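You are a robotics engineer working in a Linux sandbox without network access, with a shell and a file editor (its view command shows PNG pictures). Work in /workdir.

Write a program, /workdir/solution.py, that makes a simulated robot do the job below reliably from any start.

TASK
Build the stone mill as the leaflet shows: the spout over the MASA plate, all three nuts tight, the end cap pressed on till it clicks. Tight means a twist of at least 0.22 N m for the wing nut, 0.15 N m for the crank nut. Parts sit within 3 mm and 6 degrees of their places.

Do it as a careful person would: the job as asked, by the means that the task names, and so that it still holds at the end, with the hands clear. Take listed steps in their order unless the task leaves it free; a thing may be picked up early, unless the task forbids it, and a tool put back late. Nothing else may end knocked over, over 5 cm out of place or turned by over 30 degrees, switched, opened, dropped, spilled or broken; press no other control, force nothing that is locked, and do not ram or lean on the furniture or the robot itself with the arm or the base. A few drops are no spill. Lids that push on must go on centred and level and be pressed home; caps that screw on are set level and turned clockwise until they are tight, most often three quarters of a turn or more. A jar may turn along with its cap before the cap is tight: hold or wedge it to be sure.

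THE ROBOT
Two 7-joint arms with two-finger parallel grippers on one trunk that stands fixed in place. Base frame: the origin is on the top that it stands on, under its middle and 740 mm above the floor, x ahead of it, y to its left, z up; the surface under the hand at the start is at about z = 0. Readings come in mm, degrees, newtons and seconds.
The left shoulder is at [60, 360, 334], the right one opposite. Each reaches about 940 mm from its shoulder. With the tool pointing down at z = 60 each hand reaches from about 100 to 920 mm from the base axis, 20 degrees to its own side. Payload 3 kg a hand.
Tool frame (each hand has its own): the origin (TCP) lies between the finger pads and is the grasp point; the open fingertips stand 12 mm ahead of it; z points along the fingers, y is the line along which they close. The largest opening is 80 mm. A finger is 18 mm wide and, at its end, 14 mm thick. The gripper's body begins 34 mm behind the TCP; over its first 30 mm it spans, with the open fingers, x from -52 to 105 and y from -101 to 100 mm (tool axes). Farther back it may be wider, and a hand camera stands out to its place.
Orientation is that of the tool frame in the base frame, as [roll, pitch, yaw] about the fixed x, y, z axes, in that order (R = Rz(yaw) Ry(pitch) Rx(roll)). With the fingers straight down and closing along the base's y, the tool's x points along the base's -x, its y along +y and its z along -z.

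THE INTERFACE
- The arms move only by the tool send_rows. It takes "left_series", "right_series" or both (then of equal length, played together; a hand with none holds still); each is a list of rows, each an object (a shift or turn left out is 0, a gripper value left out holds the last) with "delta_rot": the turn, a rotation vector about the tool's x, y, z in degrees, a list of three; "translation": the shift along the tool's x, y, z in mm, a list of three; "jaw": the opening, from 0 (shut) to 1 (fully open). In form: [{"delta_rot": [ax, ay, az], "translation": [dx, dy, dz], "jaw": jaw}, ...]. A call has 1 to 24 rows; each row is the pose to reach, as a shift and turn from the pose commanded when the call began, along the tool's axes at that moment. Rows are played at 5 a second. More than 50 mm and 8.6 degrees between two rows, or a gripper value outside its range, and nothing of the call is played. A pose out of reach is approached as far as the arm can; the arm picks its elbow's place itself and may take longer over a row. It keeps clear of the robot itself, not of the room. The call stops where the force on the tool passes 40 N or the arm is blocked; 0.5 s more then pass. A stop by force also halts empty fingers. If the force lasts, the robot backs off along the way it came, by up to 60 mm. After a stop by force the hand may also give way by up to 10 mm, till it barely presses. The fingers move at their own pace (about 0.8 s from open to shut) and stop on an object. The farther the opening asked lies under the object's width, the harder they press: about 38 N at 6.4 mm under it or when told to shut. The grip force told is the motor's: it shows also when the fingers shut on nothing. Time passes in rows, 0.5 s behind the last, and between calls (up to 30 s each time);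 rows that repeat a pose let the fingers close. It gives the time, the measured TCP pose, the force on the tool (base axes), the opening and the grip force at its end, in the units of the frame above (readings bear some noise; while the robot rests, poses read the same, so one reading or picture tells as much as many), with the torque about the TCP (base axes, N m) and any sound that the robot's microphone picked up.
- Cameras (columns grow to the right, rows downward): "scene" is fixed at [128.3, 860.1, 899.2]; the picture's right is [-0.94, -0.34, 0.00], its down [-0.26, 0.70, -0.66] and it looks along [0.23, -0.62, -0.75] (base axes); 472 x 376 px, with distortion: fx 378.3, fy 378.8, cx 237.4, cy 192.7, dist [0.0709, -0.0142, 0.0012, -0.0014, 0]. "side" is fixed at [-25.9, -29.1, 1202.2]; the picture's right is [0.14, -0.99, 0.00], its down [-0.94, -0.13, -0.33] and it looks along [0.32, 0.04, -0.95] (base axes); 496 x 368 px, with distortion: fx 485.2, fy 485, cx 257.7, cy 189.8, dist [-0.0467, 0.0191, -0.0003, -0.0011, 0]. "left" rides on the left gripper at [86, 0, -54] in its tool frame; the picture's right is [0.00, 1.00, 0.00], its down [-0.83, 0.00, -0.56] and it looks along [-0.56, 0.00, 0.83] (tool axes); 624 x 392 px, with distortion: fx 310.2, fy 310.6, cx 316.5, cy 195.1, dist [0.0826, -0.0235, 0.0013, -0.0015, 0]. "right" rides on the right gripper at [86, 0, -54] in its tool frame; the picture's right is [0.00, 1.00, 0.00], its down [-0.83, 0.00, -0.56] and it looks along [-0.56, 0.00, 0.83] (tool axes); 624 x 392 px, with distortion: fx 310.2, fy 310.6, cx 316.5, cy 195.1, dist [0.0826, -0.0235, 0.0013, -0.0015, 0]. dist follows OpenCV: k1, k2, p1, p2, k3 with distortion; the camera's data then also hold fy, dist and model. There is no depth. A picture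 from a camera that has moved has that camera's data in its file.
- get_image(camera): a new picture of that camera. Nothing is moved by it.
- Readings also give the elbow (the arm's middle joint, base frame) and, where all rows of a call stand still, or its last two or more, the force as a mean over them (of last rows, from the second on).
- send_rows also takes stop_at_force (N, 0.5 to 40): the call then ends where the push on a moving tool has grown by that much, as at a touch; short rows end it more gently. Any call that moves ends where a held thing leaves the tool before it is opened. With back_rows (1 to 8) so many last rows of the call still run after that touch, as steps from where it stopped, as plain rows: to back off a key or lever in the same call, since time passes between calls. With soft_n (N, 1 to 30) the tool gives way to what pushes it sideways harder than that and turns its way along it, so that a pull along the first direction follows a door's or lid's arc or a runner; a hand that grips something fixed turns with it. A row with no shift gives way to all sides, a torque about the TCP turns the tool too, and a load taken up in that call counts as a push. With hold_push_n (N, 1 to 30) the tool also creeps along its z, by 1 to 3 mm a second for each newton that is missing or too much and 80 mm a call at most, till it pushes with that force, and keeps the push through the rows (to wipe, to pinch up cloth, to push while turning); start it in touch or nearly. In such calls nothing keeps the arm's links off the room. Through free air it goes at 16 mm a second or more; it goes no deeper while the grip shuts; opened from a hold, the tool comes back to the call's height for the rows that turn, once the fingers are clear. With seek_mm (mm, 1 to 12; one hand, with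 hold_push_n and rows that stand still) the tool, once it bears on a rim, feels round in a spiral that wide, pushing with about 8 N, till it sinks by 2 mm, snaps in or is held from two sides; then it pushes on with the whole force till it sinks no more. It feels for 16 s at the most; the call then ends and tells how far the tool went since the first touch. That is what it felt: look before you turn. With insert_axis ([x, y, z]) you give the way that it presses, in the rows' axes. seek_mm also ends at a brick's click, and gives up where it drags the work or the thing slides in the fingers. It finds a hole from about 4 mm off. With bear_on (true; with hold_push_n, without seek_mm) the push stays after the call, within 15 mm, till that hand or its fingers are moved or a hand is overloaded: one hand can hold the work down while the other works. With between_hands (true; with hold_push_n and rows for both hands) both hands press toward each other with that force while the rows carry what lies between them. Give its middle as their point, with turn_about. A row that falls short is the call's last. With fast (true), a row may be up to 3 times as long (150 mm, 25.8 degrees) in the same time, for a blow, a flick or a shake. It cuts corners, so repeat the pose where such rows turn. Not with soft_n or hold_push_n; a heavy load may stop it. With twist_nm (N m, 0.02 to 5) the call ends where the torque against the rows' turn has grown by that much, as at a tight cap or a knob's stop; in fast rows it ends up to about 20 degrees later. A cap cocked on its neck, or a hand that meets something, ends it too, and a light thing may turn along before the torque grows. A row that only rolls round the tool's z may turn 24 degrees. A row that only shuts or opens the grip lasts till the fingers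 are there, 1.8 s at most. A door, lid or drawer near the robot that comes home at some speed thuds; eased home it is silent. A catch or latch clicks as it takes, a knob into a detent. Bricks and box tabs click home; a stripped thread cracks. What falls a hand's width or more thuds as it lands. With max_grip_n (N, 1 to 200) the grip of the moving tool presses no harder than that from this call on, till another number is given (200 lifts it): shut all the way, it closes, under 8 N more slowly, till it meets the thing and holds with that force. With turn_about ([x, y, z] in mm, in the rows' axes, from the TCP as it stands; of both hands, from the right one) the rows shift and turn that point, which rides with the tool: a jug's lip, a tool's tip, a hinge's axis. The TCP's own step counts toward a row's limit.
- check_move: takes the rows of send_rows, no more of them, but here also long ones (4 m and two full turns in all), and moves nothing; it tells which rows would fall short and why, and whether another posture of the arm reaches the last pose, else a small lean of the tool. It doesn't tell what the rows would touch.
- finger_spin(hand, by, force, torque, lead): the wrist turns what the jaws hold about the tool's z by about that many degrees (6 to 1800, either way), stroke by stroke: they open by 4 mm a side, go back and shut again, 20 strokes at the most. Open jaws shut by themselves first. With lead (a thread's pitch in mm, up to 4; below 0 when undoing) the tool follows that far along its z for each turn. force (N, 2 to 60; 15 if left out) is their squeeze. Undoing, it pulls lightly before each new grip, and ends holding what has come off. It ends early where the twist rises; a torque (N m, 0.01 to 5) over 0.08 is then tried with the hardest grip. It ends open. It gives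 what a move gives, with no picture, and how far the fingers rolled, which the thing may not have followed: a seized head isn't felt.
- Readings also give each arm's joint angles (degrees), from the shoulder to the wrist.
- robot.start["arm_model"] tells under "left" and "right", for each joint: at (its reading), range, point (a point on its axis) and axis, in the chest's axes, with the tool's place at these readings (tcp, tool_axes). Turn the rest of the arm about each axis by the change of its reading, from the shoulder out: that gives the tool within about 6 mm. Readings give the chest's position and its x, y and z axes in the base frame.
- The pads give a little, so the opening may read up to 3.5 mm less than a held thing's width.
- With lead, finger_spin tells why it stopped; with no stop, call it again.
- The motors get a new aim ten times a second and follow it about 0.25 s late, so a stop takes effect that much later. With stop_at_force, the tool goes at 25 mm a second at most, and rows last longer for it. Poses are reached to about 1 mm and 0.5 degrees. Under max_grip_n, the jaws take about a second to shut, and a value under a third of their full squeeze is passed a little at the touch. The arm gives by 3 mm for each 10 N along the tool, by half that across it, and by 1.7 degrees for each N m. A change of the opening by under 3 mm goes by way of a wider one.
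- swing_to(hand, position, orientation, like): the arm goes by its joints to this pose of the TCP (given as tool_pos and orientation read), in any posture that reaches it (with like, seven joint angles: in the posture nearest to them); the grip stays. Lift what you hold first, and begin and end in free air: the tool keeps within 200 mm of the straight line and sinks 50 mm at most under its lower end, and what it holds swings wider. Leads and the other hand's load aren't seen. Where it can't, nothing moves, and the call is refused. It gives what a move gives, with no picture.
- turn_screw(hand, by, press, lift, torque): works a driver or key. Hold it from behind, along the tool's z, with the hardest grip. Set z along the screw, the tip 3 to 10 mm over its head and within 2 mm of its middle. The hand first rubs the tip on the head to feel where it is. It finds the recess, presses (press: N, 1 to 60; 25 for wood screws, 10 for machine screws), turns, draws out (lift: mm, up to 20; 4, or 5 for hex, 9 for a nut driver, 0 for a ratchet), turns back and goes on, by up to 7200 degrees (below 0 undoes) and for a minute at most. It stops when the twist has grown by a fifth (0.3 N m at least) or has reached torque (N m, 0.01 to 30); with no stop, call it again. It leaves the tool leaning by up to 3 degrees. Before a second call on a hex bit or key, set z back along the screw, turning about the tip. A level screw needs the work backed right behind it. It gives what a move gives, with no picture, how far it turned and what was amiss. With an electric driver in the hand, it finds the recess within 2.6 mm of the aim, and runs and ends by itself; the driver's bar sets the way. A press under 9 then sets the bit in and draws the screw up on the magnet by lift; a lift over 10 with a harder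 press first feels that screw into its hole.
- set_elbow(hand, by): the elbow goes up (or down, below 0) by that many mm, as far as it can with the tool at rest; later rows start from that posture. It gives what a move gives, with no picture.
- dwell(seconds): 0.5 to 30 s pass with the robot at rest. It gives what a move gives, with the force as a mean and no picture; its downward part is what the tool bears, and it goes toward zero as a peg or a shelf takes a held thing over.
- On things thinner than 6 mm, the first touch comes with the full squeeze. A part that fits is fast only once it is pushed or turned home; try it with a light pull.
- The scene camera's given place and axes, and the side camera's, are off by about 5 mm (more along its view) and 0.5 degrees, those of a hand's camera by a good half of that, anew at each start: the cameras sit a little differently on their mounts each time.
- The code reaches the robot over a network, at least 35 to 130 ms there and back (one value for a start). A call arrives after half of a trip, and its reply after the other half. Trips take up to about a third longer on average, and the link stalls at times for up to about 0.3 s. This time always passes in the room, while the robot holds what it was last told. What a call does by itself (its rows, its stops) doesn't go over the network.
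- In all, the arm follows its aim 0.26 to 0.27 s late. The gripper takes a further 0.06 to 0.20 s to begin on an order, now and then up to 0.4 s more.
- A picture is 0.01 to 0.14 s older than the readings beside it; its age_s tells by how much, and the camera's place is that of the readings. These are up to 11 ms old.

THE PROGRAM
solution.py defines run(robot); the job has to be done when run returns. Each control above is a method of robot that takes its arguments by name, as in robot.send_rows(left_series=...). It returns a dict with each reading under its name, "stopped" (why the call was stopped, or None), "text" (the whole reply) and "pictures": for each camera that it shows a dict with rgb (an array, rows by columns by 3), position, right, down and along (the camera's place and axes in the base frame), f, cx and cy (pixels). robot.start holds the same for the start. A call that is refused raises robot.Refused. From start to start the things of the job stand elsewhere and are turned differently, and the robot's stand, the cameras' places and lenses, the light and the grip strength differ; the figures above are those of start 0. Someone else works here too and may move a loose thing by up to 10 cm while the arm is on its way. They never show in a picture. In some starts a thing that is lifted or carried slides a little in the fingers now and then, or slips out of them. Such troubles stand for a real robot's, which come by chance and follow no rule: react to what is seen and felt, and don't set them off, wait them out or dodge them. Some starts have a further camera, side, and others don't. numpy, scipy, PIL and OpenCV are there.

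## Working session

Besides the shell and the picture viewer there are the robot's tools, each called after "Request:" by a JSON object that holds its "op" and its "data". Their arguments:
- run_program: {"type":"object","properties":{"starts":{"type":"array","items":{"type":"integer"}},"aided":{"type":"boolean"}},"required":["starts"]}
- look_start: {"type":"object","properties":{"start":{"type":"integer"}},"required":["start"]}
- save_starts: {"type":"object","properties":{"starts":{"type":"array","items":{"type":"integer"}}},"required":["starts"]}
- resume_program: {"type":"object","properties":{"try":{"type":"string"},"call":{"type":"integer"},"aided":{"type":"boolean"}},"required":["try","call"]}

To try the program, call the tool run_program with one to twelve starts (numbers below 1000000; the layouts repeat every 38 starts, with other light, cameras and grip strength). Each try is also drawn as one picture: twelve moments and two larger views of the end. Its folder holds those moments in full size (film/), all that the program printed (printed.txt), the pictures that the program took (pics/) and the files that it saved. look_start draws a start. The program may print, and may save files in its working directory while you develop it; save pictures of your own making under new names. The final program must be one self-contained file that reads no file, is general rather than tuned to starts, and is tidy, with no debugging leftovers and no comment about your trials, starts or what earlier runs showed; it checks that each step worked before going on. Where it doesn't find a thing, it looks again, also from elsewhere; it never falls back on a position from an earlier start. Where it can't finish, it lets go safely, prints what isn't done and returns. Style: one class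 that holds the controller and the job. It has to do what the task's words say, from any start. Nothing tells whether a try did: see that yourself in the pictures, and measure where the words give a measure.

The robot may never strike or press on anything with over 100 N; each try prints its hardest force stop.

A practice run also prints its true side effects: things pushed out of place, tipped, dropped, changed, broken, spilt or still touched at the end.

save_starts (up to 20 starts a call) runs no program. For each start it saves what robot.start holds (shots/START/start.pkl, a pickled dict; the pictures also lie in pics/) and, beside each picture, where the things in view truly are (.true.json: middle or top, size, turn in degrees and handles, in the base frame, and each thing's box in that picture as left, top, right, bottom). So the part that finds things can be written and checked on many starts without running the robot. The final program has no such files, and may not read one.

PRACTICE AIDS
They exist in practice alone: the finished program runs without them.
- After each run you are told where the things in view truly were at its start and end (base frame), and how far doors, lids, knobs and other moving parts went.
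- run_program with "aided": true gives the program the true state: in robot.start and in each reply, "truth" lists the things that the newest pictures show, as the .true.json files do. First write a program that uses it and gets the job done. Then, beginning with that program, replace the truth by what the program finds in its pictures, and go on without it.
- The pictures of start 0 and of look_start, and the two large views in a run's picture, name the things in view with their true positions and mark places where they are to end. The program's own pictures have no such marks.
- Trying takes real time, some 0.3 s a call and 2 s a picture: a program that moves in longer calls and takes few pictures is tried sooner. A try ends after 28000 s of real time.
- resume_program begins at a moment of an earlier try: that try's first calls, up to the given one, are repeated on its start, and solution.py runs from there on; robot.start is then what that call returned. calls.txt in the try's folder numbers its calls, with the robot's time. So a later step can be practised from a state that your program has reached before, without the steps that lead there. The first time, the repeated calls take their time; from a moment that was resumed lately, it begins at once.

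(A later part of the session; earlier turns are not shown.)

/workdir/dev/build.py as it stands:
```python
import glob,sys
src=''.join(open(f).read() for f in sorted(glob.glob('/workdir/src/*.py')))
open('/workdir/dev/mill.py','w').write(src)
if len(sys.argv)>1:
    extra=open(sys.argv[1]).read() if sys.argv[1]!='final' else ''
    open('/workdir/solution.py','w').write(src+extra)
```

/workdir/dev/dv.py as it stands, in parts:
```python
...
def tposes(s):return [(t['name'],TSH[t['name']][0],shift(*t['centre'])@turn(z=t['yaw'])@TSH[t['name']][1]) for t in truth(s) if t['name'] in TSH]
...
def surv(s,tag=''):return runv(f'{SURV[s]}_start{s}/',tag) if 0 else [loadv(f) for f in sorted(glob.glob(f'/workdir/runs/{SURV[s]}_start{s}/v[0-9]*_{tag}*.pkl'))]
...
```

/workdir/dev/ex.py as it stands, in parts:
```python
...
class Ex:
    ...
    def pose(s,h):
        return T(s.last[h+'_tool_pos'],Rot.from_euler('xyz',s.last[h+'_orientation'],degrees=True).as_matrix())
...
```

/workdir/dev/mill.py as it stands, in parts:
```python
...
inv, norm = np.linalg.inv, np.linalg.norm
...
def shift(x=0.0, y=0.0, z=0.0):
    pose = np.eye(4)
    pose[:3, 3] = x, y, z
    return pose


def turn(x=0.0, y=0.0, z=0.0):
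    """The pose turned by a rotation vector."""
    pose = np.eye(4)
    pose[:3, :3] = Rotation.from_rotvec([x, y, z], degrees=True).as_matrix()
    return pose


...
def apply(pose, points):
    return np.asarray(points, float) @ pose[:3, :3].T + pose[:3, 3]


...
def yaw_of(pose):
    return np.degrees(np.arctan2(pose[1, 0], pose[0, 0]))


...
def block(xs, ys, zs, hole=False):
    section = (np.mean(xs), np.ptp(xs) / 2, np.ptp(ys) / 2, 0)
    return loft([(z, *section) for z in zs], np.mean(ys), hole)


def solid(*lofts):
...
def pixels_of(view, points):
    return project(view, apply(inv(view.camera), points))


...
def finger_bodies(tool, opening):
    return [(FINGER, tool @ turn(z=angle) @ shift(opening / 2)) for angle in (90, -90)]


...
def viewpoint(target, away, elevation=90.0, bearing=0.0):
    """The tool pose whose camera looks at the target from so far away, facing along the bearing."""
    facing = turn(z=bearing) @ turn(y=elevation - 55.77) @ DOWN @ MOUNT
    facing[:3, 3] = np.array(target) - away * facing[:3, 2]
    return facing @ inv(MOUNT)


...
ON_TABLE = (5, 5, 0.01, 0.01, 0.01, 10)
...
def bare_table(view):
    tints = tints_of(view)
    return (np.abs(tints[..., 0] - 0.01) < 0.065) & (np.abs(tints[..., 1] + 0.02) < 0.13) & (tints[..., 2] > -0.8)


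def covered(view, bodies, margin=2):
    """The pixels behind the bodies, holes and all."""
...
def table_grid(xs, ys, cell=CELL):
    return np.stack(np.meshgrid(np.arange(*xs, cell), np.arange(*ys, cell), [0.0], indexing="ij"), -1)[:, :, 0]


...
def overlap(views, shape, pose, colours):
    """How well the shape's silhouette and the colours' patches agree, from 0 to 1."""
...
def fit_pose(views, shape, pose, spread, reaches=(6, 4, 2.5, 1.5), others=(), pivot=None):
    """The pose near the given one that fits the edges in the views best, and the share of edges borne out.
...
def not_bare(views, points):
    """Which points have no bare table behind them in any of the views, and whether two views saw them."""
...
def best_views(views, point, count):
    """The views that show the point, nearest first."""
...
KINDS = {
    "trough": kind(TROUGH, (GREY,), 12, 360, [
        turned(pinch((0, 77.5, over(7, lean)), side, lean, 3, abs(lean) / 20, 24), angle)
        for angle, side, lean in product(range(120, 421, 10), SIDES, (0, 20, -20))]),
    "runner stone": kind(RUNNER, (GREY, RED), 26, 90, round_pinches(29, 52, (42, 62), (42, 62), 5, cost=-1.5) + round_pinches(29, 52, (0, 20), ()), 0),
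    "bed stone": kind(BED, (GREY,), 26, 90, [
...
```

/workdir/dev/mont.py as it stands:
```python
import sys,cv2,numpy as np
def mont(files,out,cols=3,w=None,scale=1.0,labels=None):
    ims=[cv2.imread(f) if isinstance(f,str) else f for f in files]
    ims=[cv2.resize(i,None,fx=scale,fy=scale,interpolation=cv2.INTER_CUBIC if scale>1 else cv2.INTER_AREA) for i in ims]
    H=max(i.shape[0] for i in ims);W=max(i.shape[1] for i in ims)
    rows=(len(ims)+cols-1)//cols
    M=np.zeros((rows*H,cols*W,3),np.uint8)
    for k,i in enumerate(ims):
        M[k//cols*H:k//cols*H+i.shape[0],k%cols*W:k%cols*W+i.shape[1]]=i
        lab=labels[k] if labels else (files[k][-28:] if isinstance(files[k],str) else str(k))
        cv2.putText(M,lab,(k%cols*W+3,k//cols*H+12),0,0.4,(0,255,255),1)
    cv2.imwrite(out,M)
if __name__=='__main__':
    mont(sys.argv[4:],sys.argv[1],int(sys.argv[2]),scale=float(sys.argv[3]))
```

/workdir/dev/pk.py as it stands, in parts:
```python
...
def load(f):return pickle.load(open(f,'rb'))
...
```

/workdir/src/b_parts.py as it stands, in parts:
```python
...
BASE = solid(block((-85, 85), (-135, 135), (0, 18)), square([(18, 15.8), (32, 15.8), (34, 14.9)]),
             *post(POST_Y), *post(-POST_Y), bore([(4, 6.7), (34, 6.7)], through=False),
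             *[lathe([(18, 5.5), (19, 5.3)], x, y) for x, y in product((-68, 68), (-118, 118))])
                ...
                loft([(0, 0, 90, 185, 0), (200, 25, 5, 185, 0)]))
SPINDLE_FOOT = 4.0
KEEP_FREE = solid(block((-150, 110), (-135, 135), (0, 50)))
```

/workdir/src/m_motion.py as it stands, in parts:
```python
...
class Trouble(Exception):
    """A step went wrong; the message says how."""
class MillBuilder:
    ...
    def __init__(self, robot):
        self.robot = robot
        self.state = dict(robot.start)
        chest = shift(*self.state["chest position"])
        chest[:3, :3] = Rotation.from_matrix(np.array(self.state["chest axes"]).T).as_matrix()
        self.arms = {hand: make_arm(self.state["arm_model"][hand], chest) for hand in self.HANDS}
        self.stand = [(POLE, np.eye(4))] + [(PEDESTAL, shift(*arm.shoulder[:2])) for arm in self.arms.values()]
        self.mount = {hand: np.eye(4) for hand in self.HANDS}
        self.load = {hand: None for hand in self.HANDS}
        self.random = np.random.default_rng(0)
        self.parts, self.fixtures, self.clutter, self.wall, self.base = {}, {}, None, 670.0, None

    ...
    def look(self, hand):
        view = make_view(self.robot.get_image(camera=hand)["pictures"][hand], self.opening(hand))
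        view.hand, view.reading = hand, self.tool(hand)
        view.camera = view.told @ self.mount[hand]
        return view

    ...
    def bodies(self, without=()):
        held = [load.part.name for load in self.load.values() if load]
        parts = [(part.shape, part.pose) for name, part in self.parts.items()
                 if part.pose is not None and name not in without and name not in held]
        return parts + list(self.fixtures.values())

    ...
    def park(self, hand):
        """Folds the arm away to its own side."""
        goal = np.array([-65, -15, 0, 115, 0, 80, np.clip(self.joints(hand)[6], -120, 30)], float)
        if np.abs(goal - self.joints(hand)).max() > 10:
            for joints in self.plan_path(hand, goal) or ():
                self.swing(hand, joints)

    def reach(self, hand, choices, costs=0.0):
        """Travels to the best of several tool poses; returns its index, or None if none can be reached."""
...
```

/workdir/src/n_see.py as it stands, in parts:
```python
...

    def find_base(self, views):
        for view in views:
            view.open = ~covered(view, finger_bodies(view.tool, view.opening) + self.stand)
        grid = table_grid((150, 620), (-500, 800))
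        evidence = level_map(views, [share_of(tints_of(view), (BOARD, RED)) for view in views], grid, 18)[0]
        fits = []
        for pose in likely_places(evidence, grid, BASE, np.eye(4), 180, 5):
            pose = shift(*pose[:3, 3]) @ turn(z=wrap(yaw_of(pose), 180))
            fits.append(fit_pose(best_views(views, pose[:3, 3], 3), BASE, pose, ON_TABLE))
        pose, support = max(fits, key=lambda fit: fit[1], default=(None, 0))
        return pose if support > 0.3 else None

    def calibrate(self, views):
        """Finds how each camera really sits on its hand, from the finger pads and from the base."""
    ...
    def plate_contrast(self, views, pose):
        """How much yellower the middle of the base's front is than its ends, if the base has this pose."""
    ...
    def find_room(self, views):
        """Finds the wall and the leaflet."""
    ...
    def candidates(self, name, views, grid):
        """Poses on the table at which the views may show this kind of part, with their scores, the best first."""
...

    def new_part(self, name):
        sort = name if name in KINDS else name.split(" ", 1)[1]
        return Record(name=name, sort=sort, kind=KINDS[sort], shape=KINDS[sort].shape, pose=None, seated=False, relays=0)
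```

```bash
cd /workdir && python3 - <<'EOF'
import re
p='src/n_see.py';s=open(p).read()
s=s.replace('''    def find_base(self, views):
        for view in views:
            view.open = ~covered(view, finger_bodies(view.tool, view.opening) + self.stand)
        grid''','''    def look_from_above(self, hand, point, height, elevations=(90, 78, 66)):
        """A list with a view of the point from as steeply above as the arm gets; empty if it gets nowhere."""
        ways = list(product(elevations, range(0, 360, 30)))
        poses = [viewpoint(point, height / np.sin(np.radians(steep)), steep, bearing) for steep, bearing in ways]
        if self.reach(hand, poses, np.array([abs(elevations[0] - steep) / 12 for steep, _ in ways])) is None:
            return []
        return [self.look(hand)]

    def sweep(self, xs, ys, height):
        """Views of the table from above these places, which are counted from the base."""
        spots = [self.base[:3, 3] + (x, y, 0) for k, y in enumerate(ys) for x in xs[::1 if k % 2 else -1]]
        divide = np.clip(50, min(spot[1] for spot in spots) + 1, max(spot[1] for spot in spots) - 1)
        return [view for spot in spots for view in self.look_from_above(self.HANDS[int(spot[1] < divide)], spot, height)]

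    def mask(self, views, bodies=()):
        """Marks the pixels of each view that show neither the robot nor the wall nor the bodies."""
        wall = (solid(block((0, 10), (-900, 900), (0, 100, 200, 300, 400))), shift(self.wall))
        for view in views:
            nearest = (wall[0], wall[1] @ shift(0, view.camera[1, 3]))
            view.open = ~covered(view, finger_bodies(view.tool, view.opening) + self.stand + [nearest] + list(bodies))

    def survey(self):
        """Finds the base, the room round it and all the parts."""
        self.fixtures["unseen"] = (UNSEEN, np.eye(4))
        self.park("right")
        views = []
        for hand, spot in (("left", (350, 300, 0)), ("right", (350, -50, 0)), ("left", (400, 550, 0)), ("right", (400, -300, 0))):
            if self.base is None:
                views += self.look_from_above(hand, spot, 520)
                self.base = self.find_base(views)
        if self.base is None:
            raise Trouble("the mill's base is nowhere to be seen")
        views += self.sweep((-170, 130), (460, 230, 0, -230, -460), 440)
        self.study(views)
        for xs, height in (((-230, -20, 200), 380), ((-130, 80), 520)):
            if self.missing():
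                views += self.sweep(xs, (520, 350, 170, 0, -170, -350, -520), height)
                self.find_parts(self.missing(), views)
        if self.missing():
            raise Trouble("nowhere to be seen: " + ", ".join(part.name for part in self.missing()))
        self.map_clutter(views)
        del self.fixtures["unseen"]

    def study(self, views):
        self.calibrate(views)
        self.wall = 1000.0
        self.mask(views)
        self.base = max((self.base, self.base @ turn(z=180)), key=lambda pose: self.plate_contrast(views, pose))
        self.fixtures["base"] = (BASE, self.base)
        self.find_room(views)
        self.find_parts(self.missing(), views)

    def missing(self):
        return [part for part in self.parts.values() if part.pose is None]

    def find_base(self, views):
        self.mask(views)
        grid''')
s=s.replace('''    def new_part(self, name):''','''    def find_parts(self, parts, views, around=None):
        """Gives the parts the poses that suit the views best, the large ones first; it searches around a point if given."""
        if around is None:
            grid = table_grid((-60, self.wall), self.base[1, 3] + np.array([-700, 700]))
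        else:
            grid = table_grid(around[0] + np.array([-240, 240]), around[1] + np.array([-240, 240]))
        for large in (True, False):
            wanted = [part for part in parts if (norm(part.shape.high - part.shape.low) > 100) == large]
            self.mask(views, [body for body in self.bodies() if body[0] is not UNSEEN])
            found = [entry for sort in dict.fromkeys(part.sort for part in wanted) for entry in self.candidates(sort, views, grid)]
            for entry in sorted(found, key=lambda entry: -entry.score):
                part = next((part for part in wanted if part.sort == entry.kind and part.pose is None), None)
                if part and entry.score > 0.12 and not self.taken(part, entry.pose):
                    part.pose, part.score = entry.pose, entry.score

    def taken(self, part, pose):
        """Whether the part would share its place with a known one, or lie where it was not found before."""
        middle = apply(pose, part.shape.middle)
        for other in self.parts.values():
            if other.pose is not None and other is not part and not other.seated:
                for a, here, b, there in ((part, pose, other, other.pose), (other, other.pose, part, pose)):
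                    spot = apply(inv(there) @ here, a.shape.middle)
                    if norm((spot - b.shape.middle)[:2] / (b.shape.high - b.shape.low)[:2]) < 0.5 and b.sort != "spindle":
                        return True
        return any(norm(middle - place) < 12 for place in part.mistaken)

    def map_clutter(self, views, cell=6.0):
        """Maps whatever else stands on the table, from where it hides the table top."""
        grid = table_grid((-60, self.wall - 8), self.base[1, 3] + np.array([-800, 800]), cell)
        self.mask(views)
        for view in views:
            known = covered(view, [body for body in self.bodies() if body[0] is not UNSEEN] + self.stand, 5)
            bare = (bare_table(view) & view.open) | known
            view.bare = cv2.morphologyEx(bare.astype(np.float32), cv2.MORPH_CLOSE, np.ones((3, 3)))
        column = not_bare(views, grid)[0]
        table = np.zeros(column.shape, np.uint8)
        cv2.fillConvexPoly(table, cv2.convexHull(np.argwhere(ndimage.binary_opening(~column, iterations=4))[:, ::-1].astype(np.int32)), 1)
        column &= ndimage.binary_erosion(table, iterations=3)
        layers = []
        for height in np.arange(0, 240, cell):
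            column = column & not_bare(views, grid + (0, 0, height))[0] & (height < 140)
            layers.append(column)
        filled = np.dstack(layers)
        filled &= filled[..., 3:4]
        distances = np.minimum(ndimage.distance_transform_edt(~filled) * cell - cell / 2, 100) if filled.any() else filled + 100.0
        self.clutter = Record(corner=grid[0, 0], cell=cell, distances=distances)

    def new_part(self, name):''')
s=s.replace("pose=None, seated=False, relays=0)","pose=None, seated=False, relays=0, mistaken=[])")
open(p,'w').write(s)
p='src/b_parts.py';s=open(p).read()
s=s.replace("SPINDLE_FOOT = 4.0\n",'''SPINDLE_FOOT = 4.0
UNSEEN = solid(block((150, 900), (-1200, 1400), (0, 280)))
ORDER = ("trough", "bed stone", "spindle", "runner stone", "feed worm", "hopper", "bridge", "bush", "first wing nut",
         "second wing nut", "crank", "crank nut", "grip", "end cap")
''')
open(p,'w').write(s)
p='src/m_motion.py';s=open(p).read()
s=s.replace("self.parts, self.fixtures, self.clutter, self.wall, self.base = {}, {}, None, 670.0, None","self.parts = {name: self.new_part(name) for name in ORDER}\n        self.fixtures, self.clutter, self.wall, self.base = {}, None, 670.0, None")
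open(p,'w').write(s)
EOF
cat > dev/t15.py <<'EOF'
from dv import *
NM={'masa trough':'trough','mill spindle':'spindle','corn hopper':'hopper','mill bridge':'bridge','bearing bush':'bush','mill crank':'crank','crank grip':'grip'}
for s in map(int,sys.argv[1:]):
    t0=time.time();vs=[v for v in surv(s) if v.tag!='masa']
    b=MillBuilder(Record(start=pickle.load(open(f'/workdir/shots/{s}/start.pkl','rb'))))
    b.base=b.find_base(vs[:1]);n=1
    if b.base is None:b.base=b.find_base([v for v in vs if v.tag=='first']);n=2
    b.study(vs);t1=time.time();b.map_clutter(vs)
    T=[(NM.get(n,n),sh,P) for n,sh,P in tposes(s)];o=[]
    for p in b.parts.values():
        if p.pose is None:o.append(p.name+':NONE');continue
        c=[P for n,sh,P in T if n==p.sort]
        if not c:o.append(f'{p.name[:6]}:? {p.score:.2f}');continue
        P=min(c,key=lambda P:norm(P[:2,3]-p.pose[:2,3]));d=norm(P[:2,3]-p.pose[:2,3])
        o.append(f'{p.name[:6]}:{d:.1f}{"!!!" if d>15 else ""} {p.score:.2f}')
    print(s,n,b.base[:2,3].round(1),round(yaw_of(b.base),1),round(b.wall),f'{t1-t0:.0f}s {time.time()-t1:.0f}s',' | '.join(o),flush=True)
    h=(b.clutter.distances<0).sum(2)*6
    cv2.imwrite(f'/tmp/cl{s}.png',cv2.resize(np.clip(h*1.5+(h>0)*40,0,255).astype(np.uint8)[::-1,::-1],None,fx=1.5,fy=1.5))
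    pickle.dump((b.mount,b.base,b.wall,b.fixtures,b.clutter,{k:p.pose for k,p in b.parts.items()}),open(f'/tmp/sv{s}.pkl','wb'))
EOF
cat /tmp/o1 /tmp/o2 | grep FAIL | sed -E 's/^([0-9]+ \[[^]]*\]).*/\1/' | tr '\n' ' '; echo; cat /tmp/o1 /tmp/o2 | wc -l; ps aux | grep t13 | wc -l
```

```text
0 [385  80] 2 [335  30] 8 [385 380] 12 [385 -20] 16 [385  30] 18 [385 -20] 3 [385 380] 7 [385  80] 9 [335 -70] 13 [385 480] 15 [385  80] 17 [335  30] 19 [385 380] 
20
3
```

```bash
cd /workdir && cat /tmp/o1 /tmp/o2 | python3 -c "
import sys
for l in sys.stdin:
    p=l.split('|');print(p[0][:12],[x.strip() for x in p if 'FAIL' in x])
"; pkill -f t13.py; python3 dev/build.py; export OMP_NUM_THREADS=1 OPENBLAS_NUM_THREADS=1; (python3 dev/t15.py 0 1 3 5 6 7 8 > /tmp/a1 2>&1 &  python3 dev/t15.py 10 13 15 19 26 31 37 > /tmp/a2 2>&1; wait); cat /tmp/a1 /tmp/a2
```

```text
0 [385  80]  ['feedwor FAIL no hand can take', 'secondw FAIL no hand can take']
2 [335  30]  ['secondw FAIL no hand can take']
4 [385  80]  []
6 [335  30]  []
8 [385 380]  ['bush FAIL no hand can take']
10 [ 385 -12 []
12 [385 -20] ['endcap FAIL no hand can take']
14 [385 -20] []
16 [385  30] ['secondw FAIL no hand can take']
18 [385 -20] ['spindle FAIL no hand can take']
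1 [335  30]  []
3 [385 380]  ['secondw FAIL no hand can take']
5 [335  30]  []
7 [385  80]  ['firstwi FAIL no hand can take']
9 [335 -70]  ['secondw FAIL no hand can take']
11 [385  80] []
13 [385 480] ['bridge FAIL no hand can take']
15 [385  80] ['bridge FAIL no hand can take', 'secondw FAIL no hand can take']
17 [335  30] ['spindle FAIL no hand can take', 'bridge FAIL no hand can take', 'cranknu FAIL no hand can take']
19 [385 380] ['firstwi FAIL no hand can take']
0 1 [384.9  79.7] 0.2 744 45s 4s trough:0.7 0.44 | bed st:0.4 0.39 | spindl:0.7 0.45 | runner:1.6 0.64 | feed worm:NONE | hopper:1.3 0.41 | bridge:NONE | bush:1.1 0.51 | first :0.3 0.30 | second:1.4 0.28 | crank:0.9 0.54 | crank :0.5 0.58 | grip:1.2 0.36 | end ca:0.8 0.48
1 1 [334.8  29.5] -0.0 694 43s 5s trough:1.6 0.47 | bed st:1.1 0.46 | spindl:0.6 0.50 | runner:0.3 0.65 | feed w:0.8 0.35 | hopper:0.7 0.42 | bridge:0.4 0.63 | bush:0.7 0.61 | first :1.0 0.32 | second:498.1!!! 0.18 | crank:1.1 0.50 | crank :0.9 0.62 | grip:0.7 0.32 | end ca:1.2 0.40
3 1 [384.5 378.7] -0.0 743 53s 5s trough:0.7 0.42 | bed st:1.9 0.41 | spindl:1.5 0.41 | runner:1.1 0.43 | feed w:1.3 0.38 | hopper:1.5 0.38 | bridge:1.4 0.39 | bush:2.0 0.23 | first :1.5 0.28 | second:1.6 0.24 | crank:1.5 0.42 | crank :1.4 0.51 | grip:NONE | end ca:1.7 0.38
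5 1 [334.5  30.1] -0.0 694 49s 5s trough:1.1 0.43 | bed st:1.4 0.43 | spindl:12.5 0.38 | runner:0.7 0.66 | feed w:0.5 0.55 | hopper:1.4 0.41 | bridge:0.5 0.67 | bush:0.8 0.69 | first :549.7!!! 0.14 | second:376.1!!! 0.14 | crank:0.1 0.57 | crank :0.6 0.41 | grip:1.0 0.32 | end ca:0.4 0.55
6 1 [335.8  30.1] -0.0 695 51s 5s trough:1.1 0.47 | bed st:1.5 0.70 | spindl:1.4 0.47 | runner:0.8 0.65 | feed w:366.5!!! 0.20 | hopper:1.0 0.46 | bridge:NONE | bush:0.4 0.58 | first :0.9 0.35 | second:1.8 0.34 | crank:0.2 0.50 | crank :1.1 0.57 | grip:NONE | end ca:1.2 0.53
7 1 [385.1  79.8] -0.1 744 58s 5s trough:0.4 0.50 | bed st:0.8 0.67 | spindl:177.0!!! 0.39 | runner:0.7 0.54 | feed w:0.1 0.34 | hopper:0.7 0.37 | bridge:0.3 0.58 | bush:0.2 0.58 | first :0.6 0.28 | second:290.6!!! 0.13 | crank:0.6 0.52 | crank :0.3 0.47 | grip:1.0 0.49 | end ca:815.4!!! 0.17
8 2 [384.5 380.9] -0.0 745 58s 5s trough:2.0 0.22 | bed st:980.0!!! 0.12 | spindl:292.5!!! 0.24 | runner:0.8 0.35 | feed w:1.9 0.28 | hopper:0.3 0.22 | bridge:0.5 0.51 | bush:420.1!!! 0.14 | first wing nut:NONE | second wing nut:NONE | crank:NONE | crank :0.4 0.58 | grip:NONE | end ca:476.5!!! 0.16
10 1 [386.2 -98.8] 0.1 747 45s 4s trough:2.1 0.43 | bed st:1.4 0.54 | spindl:1.6 0.44 | runner:1.3 0.52 | feed w:1.5 0.34 | hopper:2.1 0.38 | bridge:2.0 0.70 | bush:1.6 0.49 | first :1.2 0.24 | second:1.3 0.24 | crank:1.2 0.45 | crank nut:NONE | grip:NONE | end ca:1.6 0.41
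13 1 [385.8 479.9] 0.1 743 47s 6s trough:1.2 0.45 | bed st:0.5 0.41 | spindl:178.9!!! 0.36 | runner:1.3 0.55 | feed w:0.8 0.45 | hopper:1.7 0.40 | bridge:NONE | bush:1.6 0.47 | first :1.4 0.31 | second:1.2 0.30 | crank:0.3 0.46 | crank :0.9 0.41 | grip:0.9 0.39 | end ca:699.4!!! 0.23
15 1 [385.5  80.2] 0.0 742 50s 5s trough:1.5 0.49 | bed st:0.5 0.45 | spindl:12.4 0.36 | runner:1.0 0.51 | feed w:0.2 0.45 | hopper:0.5 0.39 | bridge:1.8 0.70 | bush:0.4 0.40 | first :0.8 0.36 | second:168.0!!! 0.14 | crank:0.3 0.50 | crank :1.1 0.59 | grip:0.9 0.41 | end ca:652.3!!! 0.20
19 1 [385.4 380.2] 0.0 744 54s 5s trough:1.0 0.41 | bed stone:NONE | spindl:0.6 0.41 | runner:1.4 0.44 | feed w:1.1 0.35 | hopper:1.4 0.34 | bridge:1.1 0.63 | bush:0.6 0.44 | first :0.4 0.31 | second:0.4 0.28 | crank:1.0 0.50 | crank :0.1 0.38 | grip:0.5 0.42 | end ca:434.2!!! 0.19
26 1 [385.6 380.5] -0.0 745 55s 4s trough:1.7 0.42 | bed st:1.3 0.46 | spindl:1.3 0.50 | runner:0.3 0.45 | feed w:0.2 0.30 | hopper:1.2 0.37 | bridge:1.1 0.49 | bush:1.8 0.40 | first :0.5 0.35 | second:1.2 0.31 | crank:1.6 0.38 | crank :0.8 0.58 | grip:NONE | end ca:1.4 0.49
31 1 [384.9 379.7] -0.0 744 53s 5s trough:1.2 0.43 | bed st:0.7 0.41 | spindl:0.3 0.47 | runner:0.9 0.50 | feed w:0.6 0.46 | hopper:0.6 0.39 | bridge:0.7 0.49 | bush:0.8 0.47 | first :0.5 0.31 | second:0.3 0.28 | crank:0.4 0.51 | crank :1.0 0.25 | grip:6.7 0.25 | end ca:0.9 0.41
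37 2 [ 385.3 -121.7] -0.1 744 58s 4s trough:0.7 0.45 | bed st:1.7 0.32 | spindl:2.2 0.46 | runner:1.8 0.65 | feed w:1.4 0.51 | hopper:1.6 0.43 | bridge:1.5 0.75 | bush:2.0 0.65 | first :2.1 0.35 | second:2.3 0.32 | crank:1.8 0.54 | crank :2.3 0.59 | grip:0.6 0.22 | end ca:1.7 0.32
```

```bash
cd /workdir && cat > dev/t16.py <<'EOF'
from dv import *
s=int(sys.argv[1]);vs=[v for v in surv(s) if v.tag!='masa']
b=MillBuilder(Record(start=pickle.load(open(f'/workdir/shots/{s}/start.pkl','rb'))))
b.mount,b.base,b.wall,b.fixtures,b.clutter,P=pickle.load(open(f'/tmp/sv{s}.pkl','rb'))
for v in vs:v.camera=v.told@b.mount[v.hand]
b.mask(vs,b.bodies())
ims=[]
for v in vs:
    im=v.rgb[:,:,::-1].copy();im[~v.open]=im[~v.open]//2+np.array([60,0,60],np.uint8)
    for n,sh,T in tposes(s):
        p=pixels_of(v,apply(T,sh.middle));cv2.putText(im,n.split()[-1][:4]+('W' if 'wing' in n else ''),(int(p[0])+8,int(p[1])-8),0,.4,(255,0,0),1)
    ims.append(im)
mont(ims,'v/a.png',3)
EOF
python3 dev/t16.py 8
```

```text
(no output)
```

View /workdir/v/a.png

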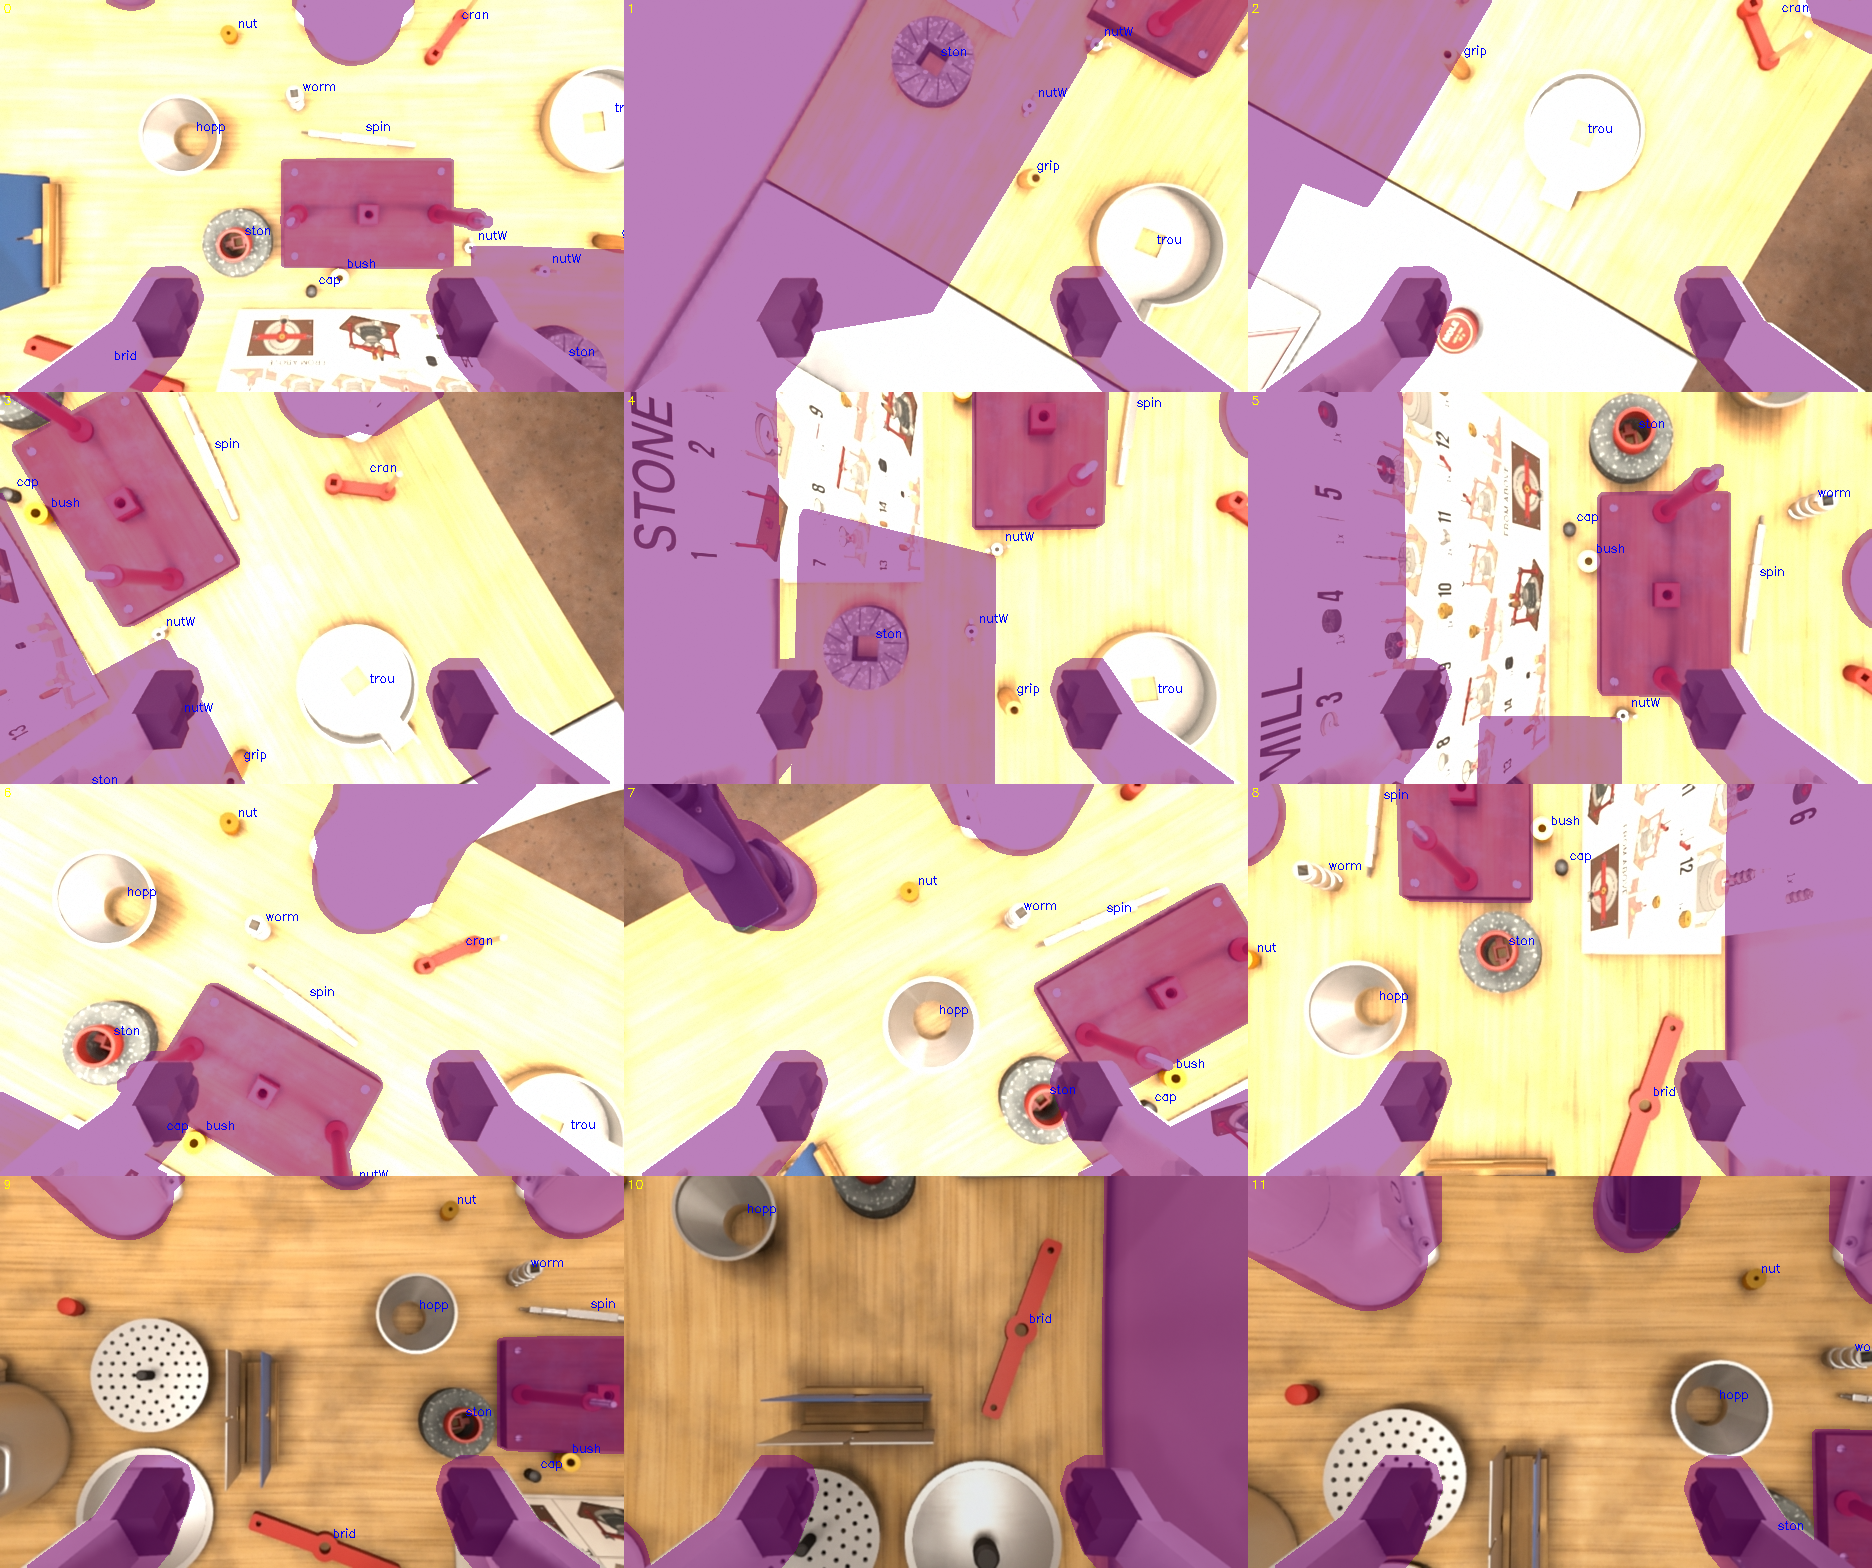

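```bash
cd /workdir && cat > dev/t17.py <<'EOF'
from dv import *
ims=[]
for s in range(38):
    st=pickle.load(open(f'/workdir/shots/{s}/start.pkl','rb'));o=[]
    for c in ('left','right','scene','side'):
        if c in st['pictures']:
            im=st['pictures'][c]['rgb'][...,:3]
            o.append(f"{c[:2]} {np.percentile(im.reshape(-1,3),70,axis=0).astype(int)} {(im[...,0]>250).mean():.2f}")
            if c in('left','right'):ims.append(cv2.resize(im[:,:,::-1],None,fx=.3,fy=.3,interpolation=cv2.INTER_AREA))
    print(s,*o)
mont(ims,'v/a.png',10)
EOF
python3 dev/t17.py
```

```text
0 le [187 174 162] 0.00 ri [213 181 161] 0.05 sc [194 173 157] 0.00 si [160 142 130] 0.00
1 le [173 148 135] 0.00 ri [122 102  91] 0.00 sc [175 151 139] 0.08 si [172 149 141] 0.03
2 le [213 194 174] 0.09 ri [187 149 126] 0.00 sc [209 166 139] 0.05 si [195 158 136] 0.06
3 le [180 151 135] 0.00 ri [207 168 149] 0.02 sc [181 158 153] 0.07 si [190 158 137] 0.06
4 le [166 145 133] 0.00 ri [155 139 128] 0.00 sc [166 147 140] 0.02 si [189 156 125] 0.04
5 le [186 168 159] 0.00 ri [172 156 147] 0.00 sc [200 164 148] 0.06 si [168 143 132] 0.04
6 le [166 146 124] 0.00 ri [154 130 108] 0.00 sc [208 171 152] 0.09 si [195 165 147] 0.09
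7 le [174 148 129] 0.00 ri [147 129 114] 0.00 sc [194 158 137] 0.02 si [185 161 142] 0.00
8 le [255 255 253] 0.85 ri [217 168 140] 0.02 sc [212 173 153] 0.02 si [181 155 140] 0.00
9 le [199 178 166] 0.00 ri [196 173 155] 0.00 sc [204 179 170] 0.00 si [183 161 149] 0.00
10 le [231 201 191] 0.09 ri [208 178 157] 0.01 sc [175 149 139] 0.01 si [202 182 172] 0.01
11 le [186 164 155] 0.00 ri [160 146 144] 0.00 sc [194 171 167] 0.04 si [178 151 141] 0.06
12 le [190 169 150] 0.00 ri [201 173 150] 0.03 sc [224 192 170] 0.14 si [172 149 132] 0.00
13 le [190 146 100] 0.00 ri [204 166 144] 0.02 sc [238 198 166] 0.19 si [203 172 158] 0.02
14 le [170 154 143] 0.00 ri [196 162 143] 0.05 sc [187 157 143] 0.01 si [168 147 135] 0.00
15 le [168 138 125] 0.00 ri [188 148 127] 0.00 sc [194 162 146] 0.01 si [152 124 107] 0.00
16 le [186 164 147] 0.00 ri [246 208 188] 0.26 sc [182 153 141] 0.07 si [181 150 134] 0.05
17 le [180 158 144] 0.00 ri [199 170 151] 0.00 sc [225 180 140] 0.09 si [219 194 176] 0.06
18 le [185 168 151] 0.00 ri [174 147 127] 0.00 sc [201 164 142] 0.04 si [174 138 114] 0.02
19 le [220 169 140] 0.01 ri [164 143 130] 0.00 sc [196 159 123] 0.01 si [206 179 167] 0.03
20 le [162 145 129] 0.00 ri [174 153 138] 0.00 sc [193 174 159] 0.02 si [184 164 147] 0.00
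21 le [191 170 160] 0.00 ri [202 179 166] 0.01 sc [201 175 168] 0.07 si [173 151 140] 0.05
22 le [155 147 145] 0.00 ri [132 122 121] 0.00 sc [152 133 131] 0.01 si [161 144 138] 0.05
23 le [179 155 146] 0.00 ri [199 187 172] 0.00 sc [204 176 164] 0.02 si [167 138 124] 0.04
24 le [184 164 152] 0.00 ri [198 166 152] 0.01 sc [219 191 178] 0.09 si [168 141 127] 0.04
25 le [178 162 151] 0.00 ri [184 169 156] 0.00 sc [194 177 167] 0.00 si [165 143 128] 0.01
26 le [251 211 192] 0.30 ri [207 170 156] 0.04 sc [186 156 148] 0.02 si [170 145 130] 0.00
27 le [187 161 143] 0.00 ri [166 145 129] 0.00 sc [204 169 147] 0.02 si [198 161 137] 0.04
28 le [196 174 157] 0.00 ri [177 148 127] 0.00 sc [180 146 122] 0.00 si [170 134 113] 0.01
29 le [188 172 161] 0.00 ri [192 160 142] 0.00 sc [194 173 160] 0.05 si [161 139 129] 0.02
30 le [227 184 151] 0.06 ri [188 148 117] 0.00 sc [173 161 145] 0.00 si [195 167 150] 0.08
31 le [212 181 161] 0.03 ri [165 146 131] 0.00 sc [214 180 162] 0.03 si [214 177 147] 0.04
32 le [167 154 136] 0.00 ri [178 149 129] 0.01 sc [194 168 151] 0.03 si [217 170 138] 0.10
33 le [185 162 150] 0.00 ri [214 171 153] 0.06 sc [186 145 136] 0.00 si [164 142 131] 0.01
34 le [174 150 143] 0.00 ri [193 168 162] 0.01 sc [198 172 161] 0.02 si [227 202 198] 0.12
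35 le [170 158 147] 0.00 ri [184 150 126] 0.01 sc [187 151 134] 0.03 si [161 141 129] 0.07
36 le [167 150 145] 0.00 ri [181 159 152] 0.00 sc [186 172 170] 0.01 si [187 180 179] 0.00
37 le [194 169 156] 0.00 ri [196 157 129] 0.00 sc [190 166 158] 0.02 si [156 130 120] 0.00
```

View /workdir/v/a.png

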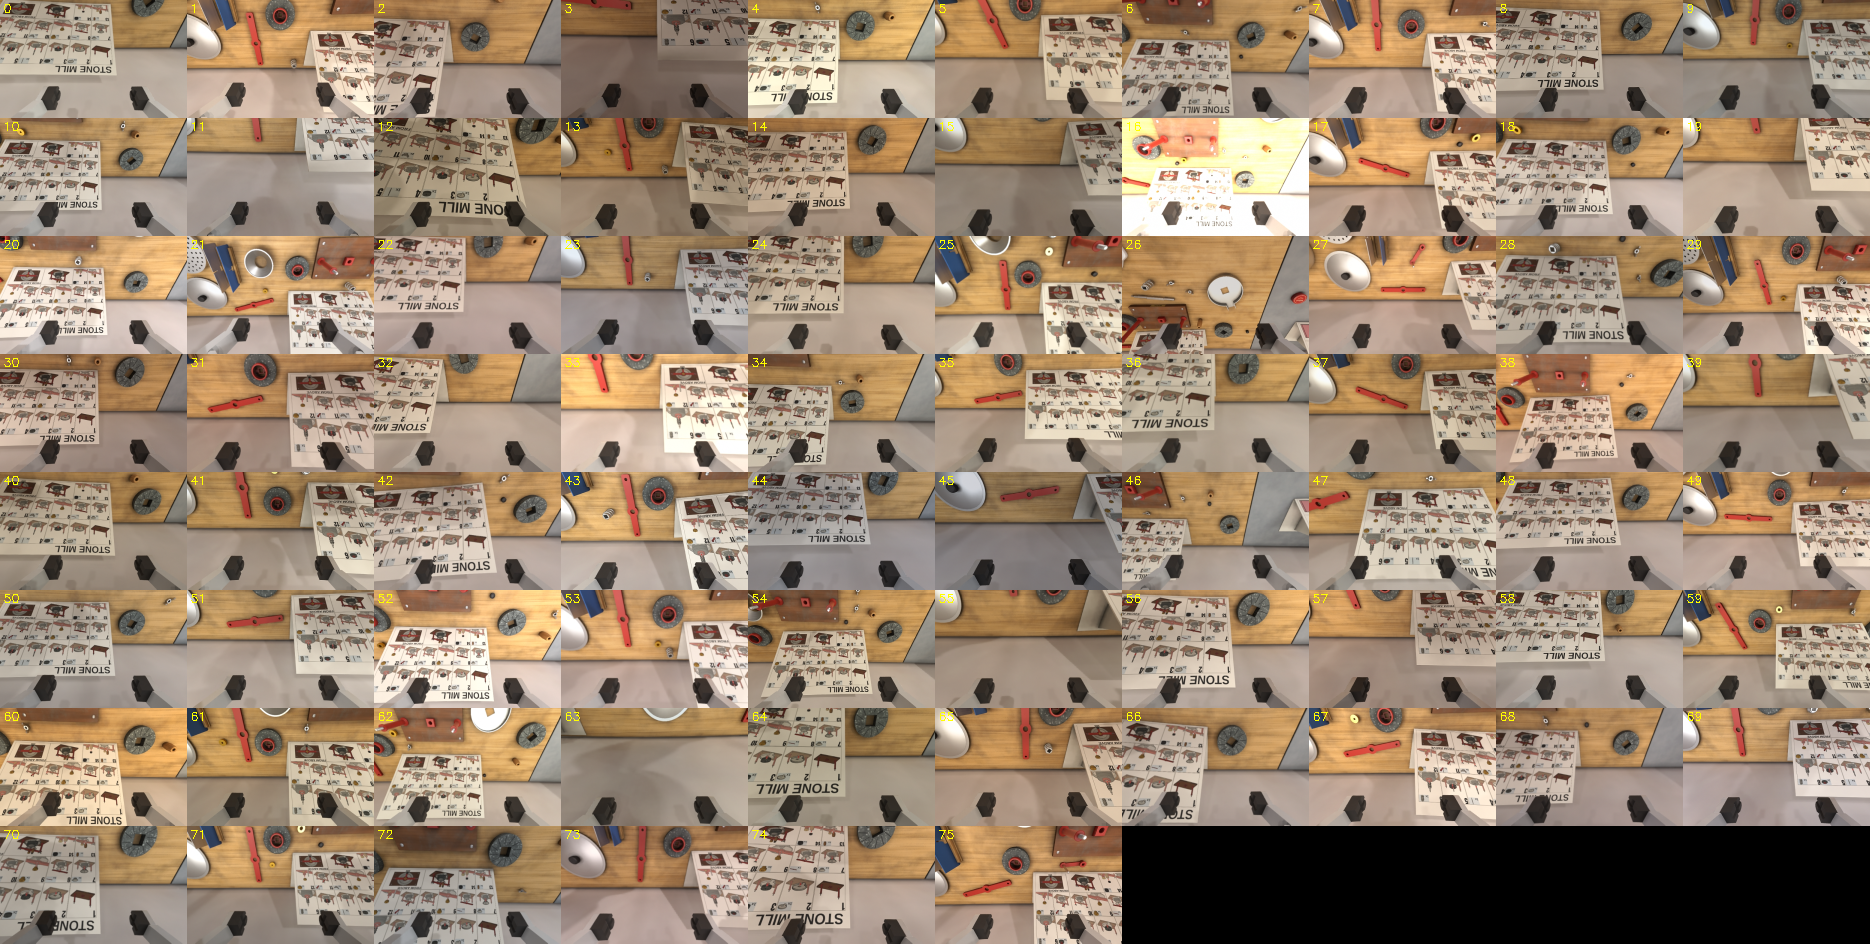

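```bash
cd /workdir && cat > dev/t18.py <<'EOF'
from dv import *
NM={'masa trough':'trough','mill spindle':'spindle','corn hopper':'hopper','mill bridge':'bridge','bearing bush':'bush','mill crank':'crank','crank grip':'grip'}
ims=[]
for a in sys.argv[1:]:
    s,k=a.split(':');s=int(s);vs=[v for v in surv(s) if v.tag!='masa']
    b=MillBuilder(Record(start=pickle.load(open(f'/workdir/shots/{s}/start.pkl','rb'))))
    b.mount,b.base,b.wall,b.fixtures,b.clutter,P=pickle.load(open(f'/tmp/sv{s}.pkl','rb'))
    for v in vs:v.camera=v.told@b.mount[v.hand]
    for n,sh,T in tposes(s):
        n=NM.get(n,n)
        if k not in n or (k=='crank' and n!=k):continue
        if any(p is not None and norm(p[:2,3]-T[:2,3])<5 for p in P.values()):continue
        b.mask(vs);near=best_views(vs,apply(T,sh.middle),4)
        b.mask(vs,b.bodies())
        T2,sup=fit_pose(near,sh,T,ON_TABLE,(4,2.5,1.5));print(s,n,T[:2,3],len(near),round(sup,2),round(overlap(near,sh,T2,KINDS[n].colours),2))
        for v in (near+[near[0]]*4)[:4]:
            w=Record(**vars(v));w.rgb=v.rgb.copy();w.rgb[~v.open]=w.rgb[~v.open]//2+np.array([60,0,60],np.uint8)
            c=pixels_of(v,apply(T,sh.middle));r=max(25,norm(sh.high-sh.low)*.45)
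            M=np.array([[75/r,0,75-75/r*c[0]],[0,75/r,75-75/r*c[1]]]);im=cv2.warpAffine(w.rgb[:,:,::-1].copy(),M,(150,150),flags=cv2.INTER_CUBIC)
            cv2.putText(im,f'{s} {n}',(3,144),0,.4,(255,255,255),1);ims.append(im)
mont(ims,'v/a.png',12)
EOF
python3 dev/t18.py 0:bridge 0:worm 1:wing 3:grip 5:wing 6:worm 6:bridge 6:grip 7:wing 7:cap 10:nut 10:grip 13:bridge 13:cap 15:wing 15:cap 19:bed 19:cap 26:grip 31:grip
```

```text
0 bridge [ 590. -360.] 0 0.0 0.0Traceback (most recent call last):
  File "/workdir/dev/t18.py", line 16, in <module>
    for v in (near+[near[0]]*4)[:4]:
                    ~~~~^^^
IndexError: list index out of range
```

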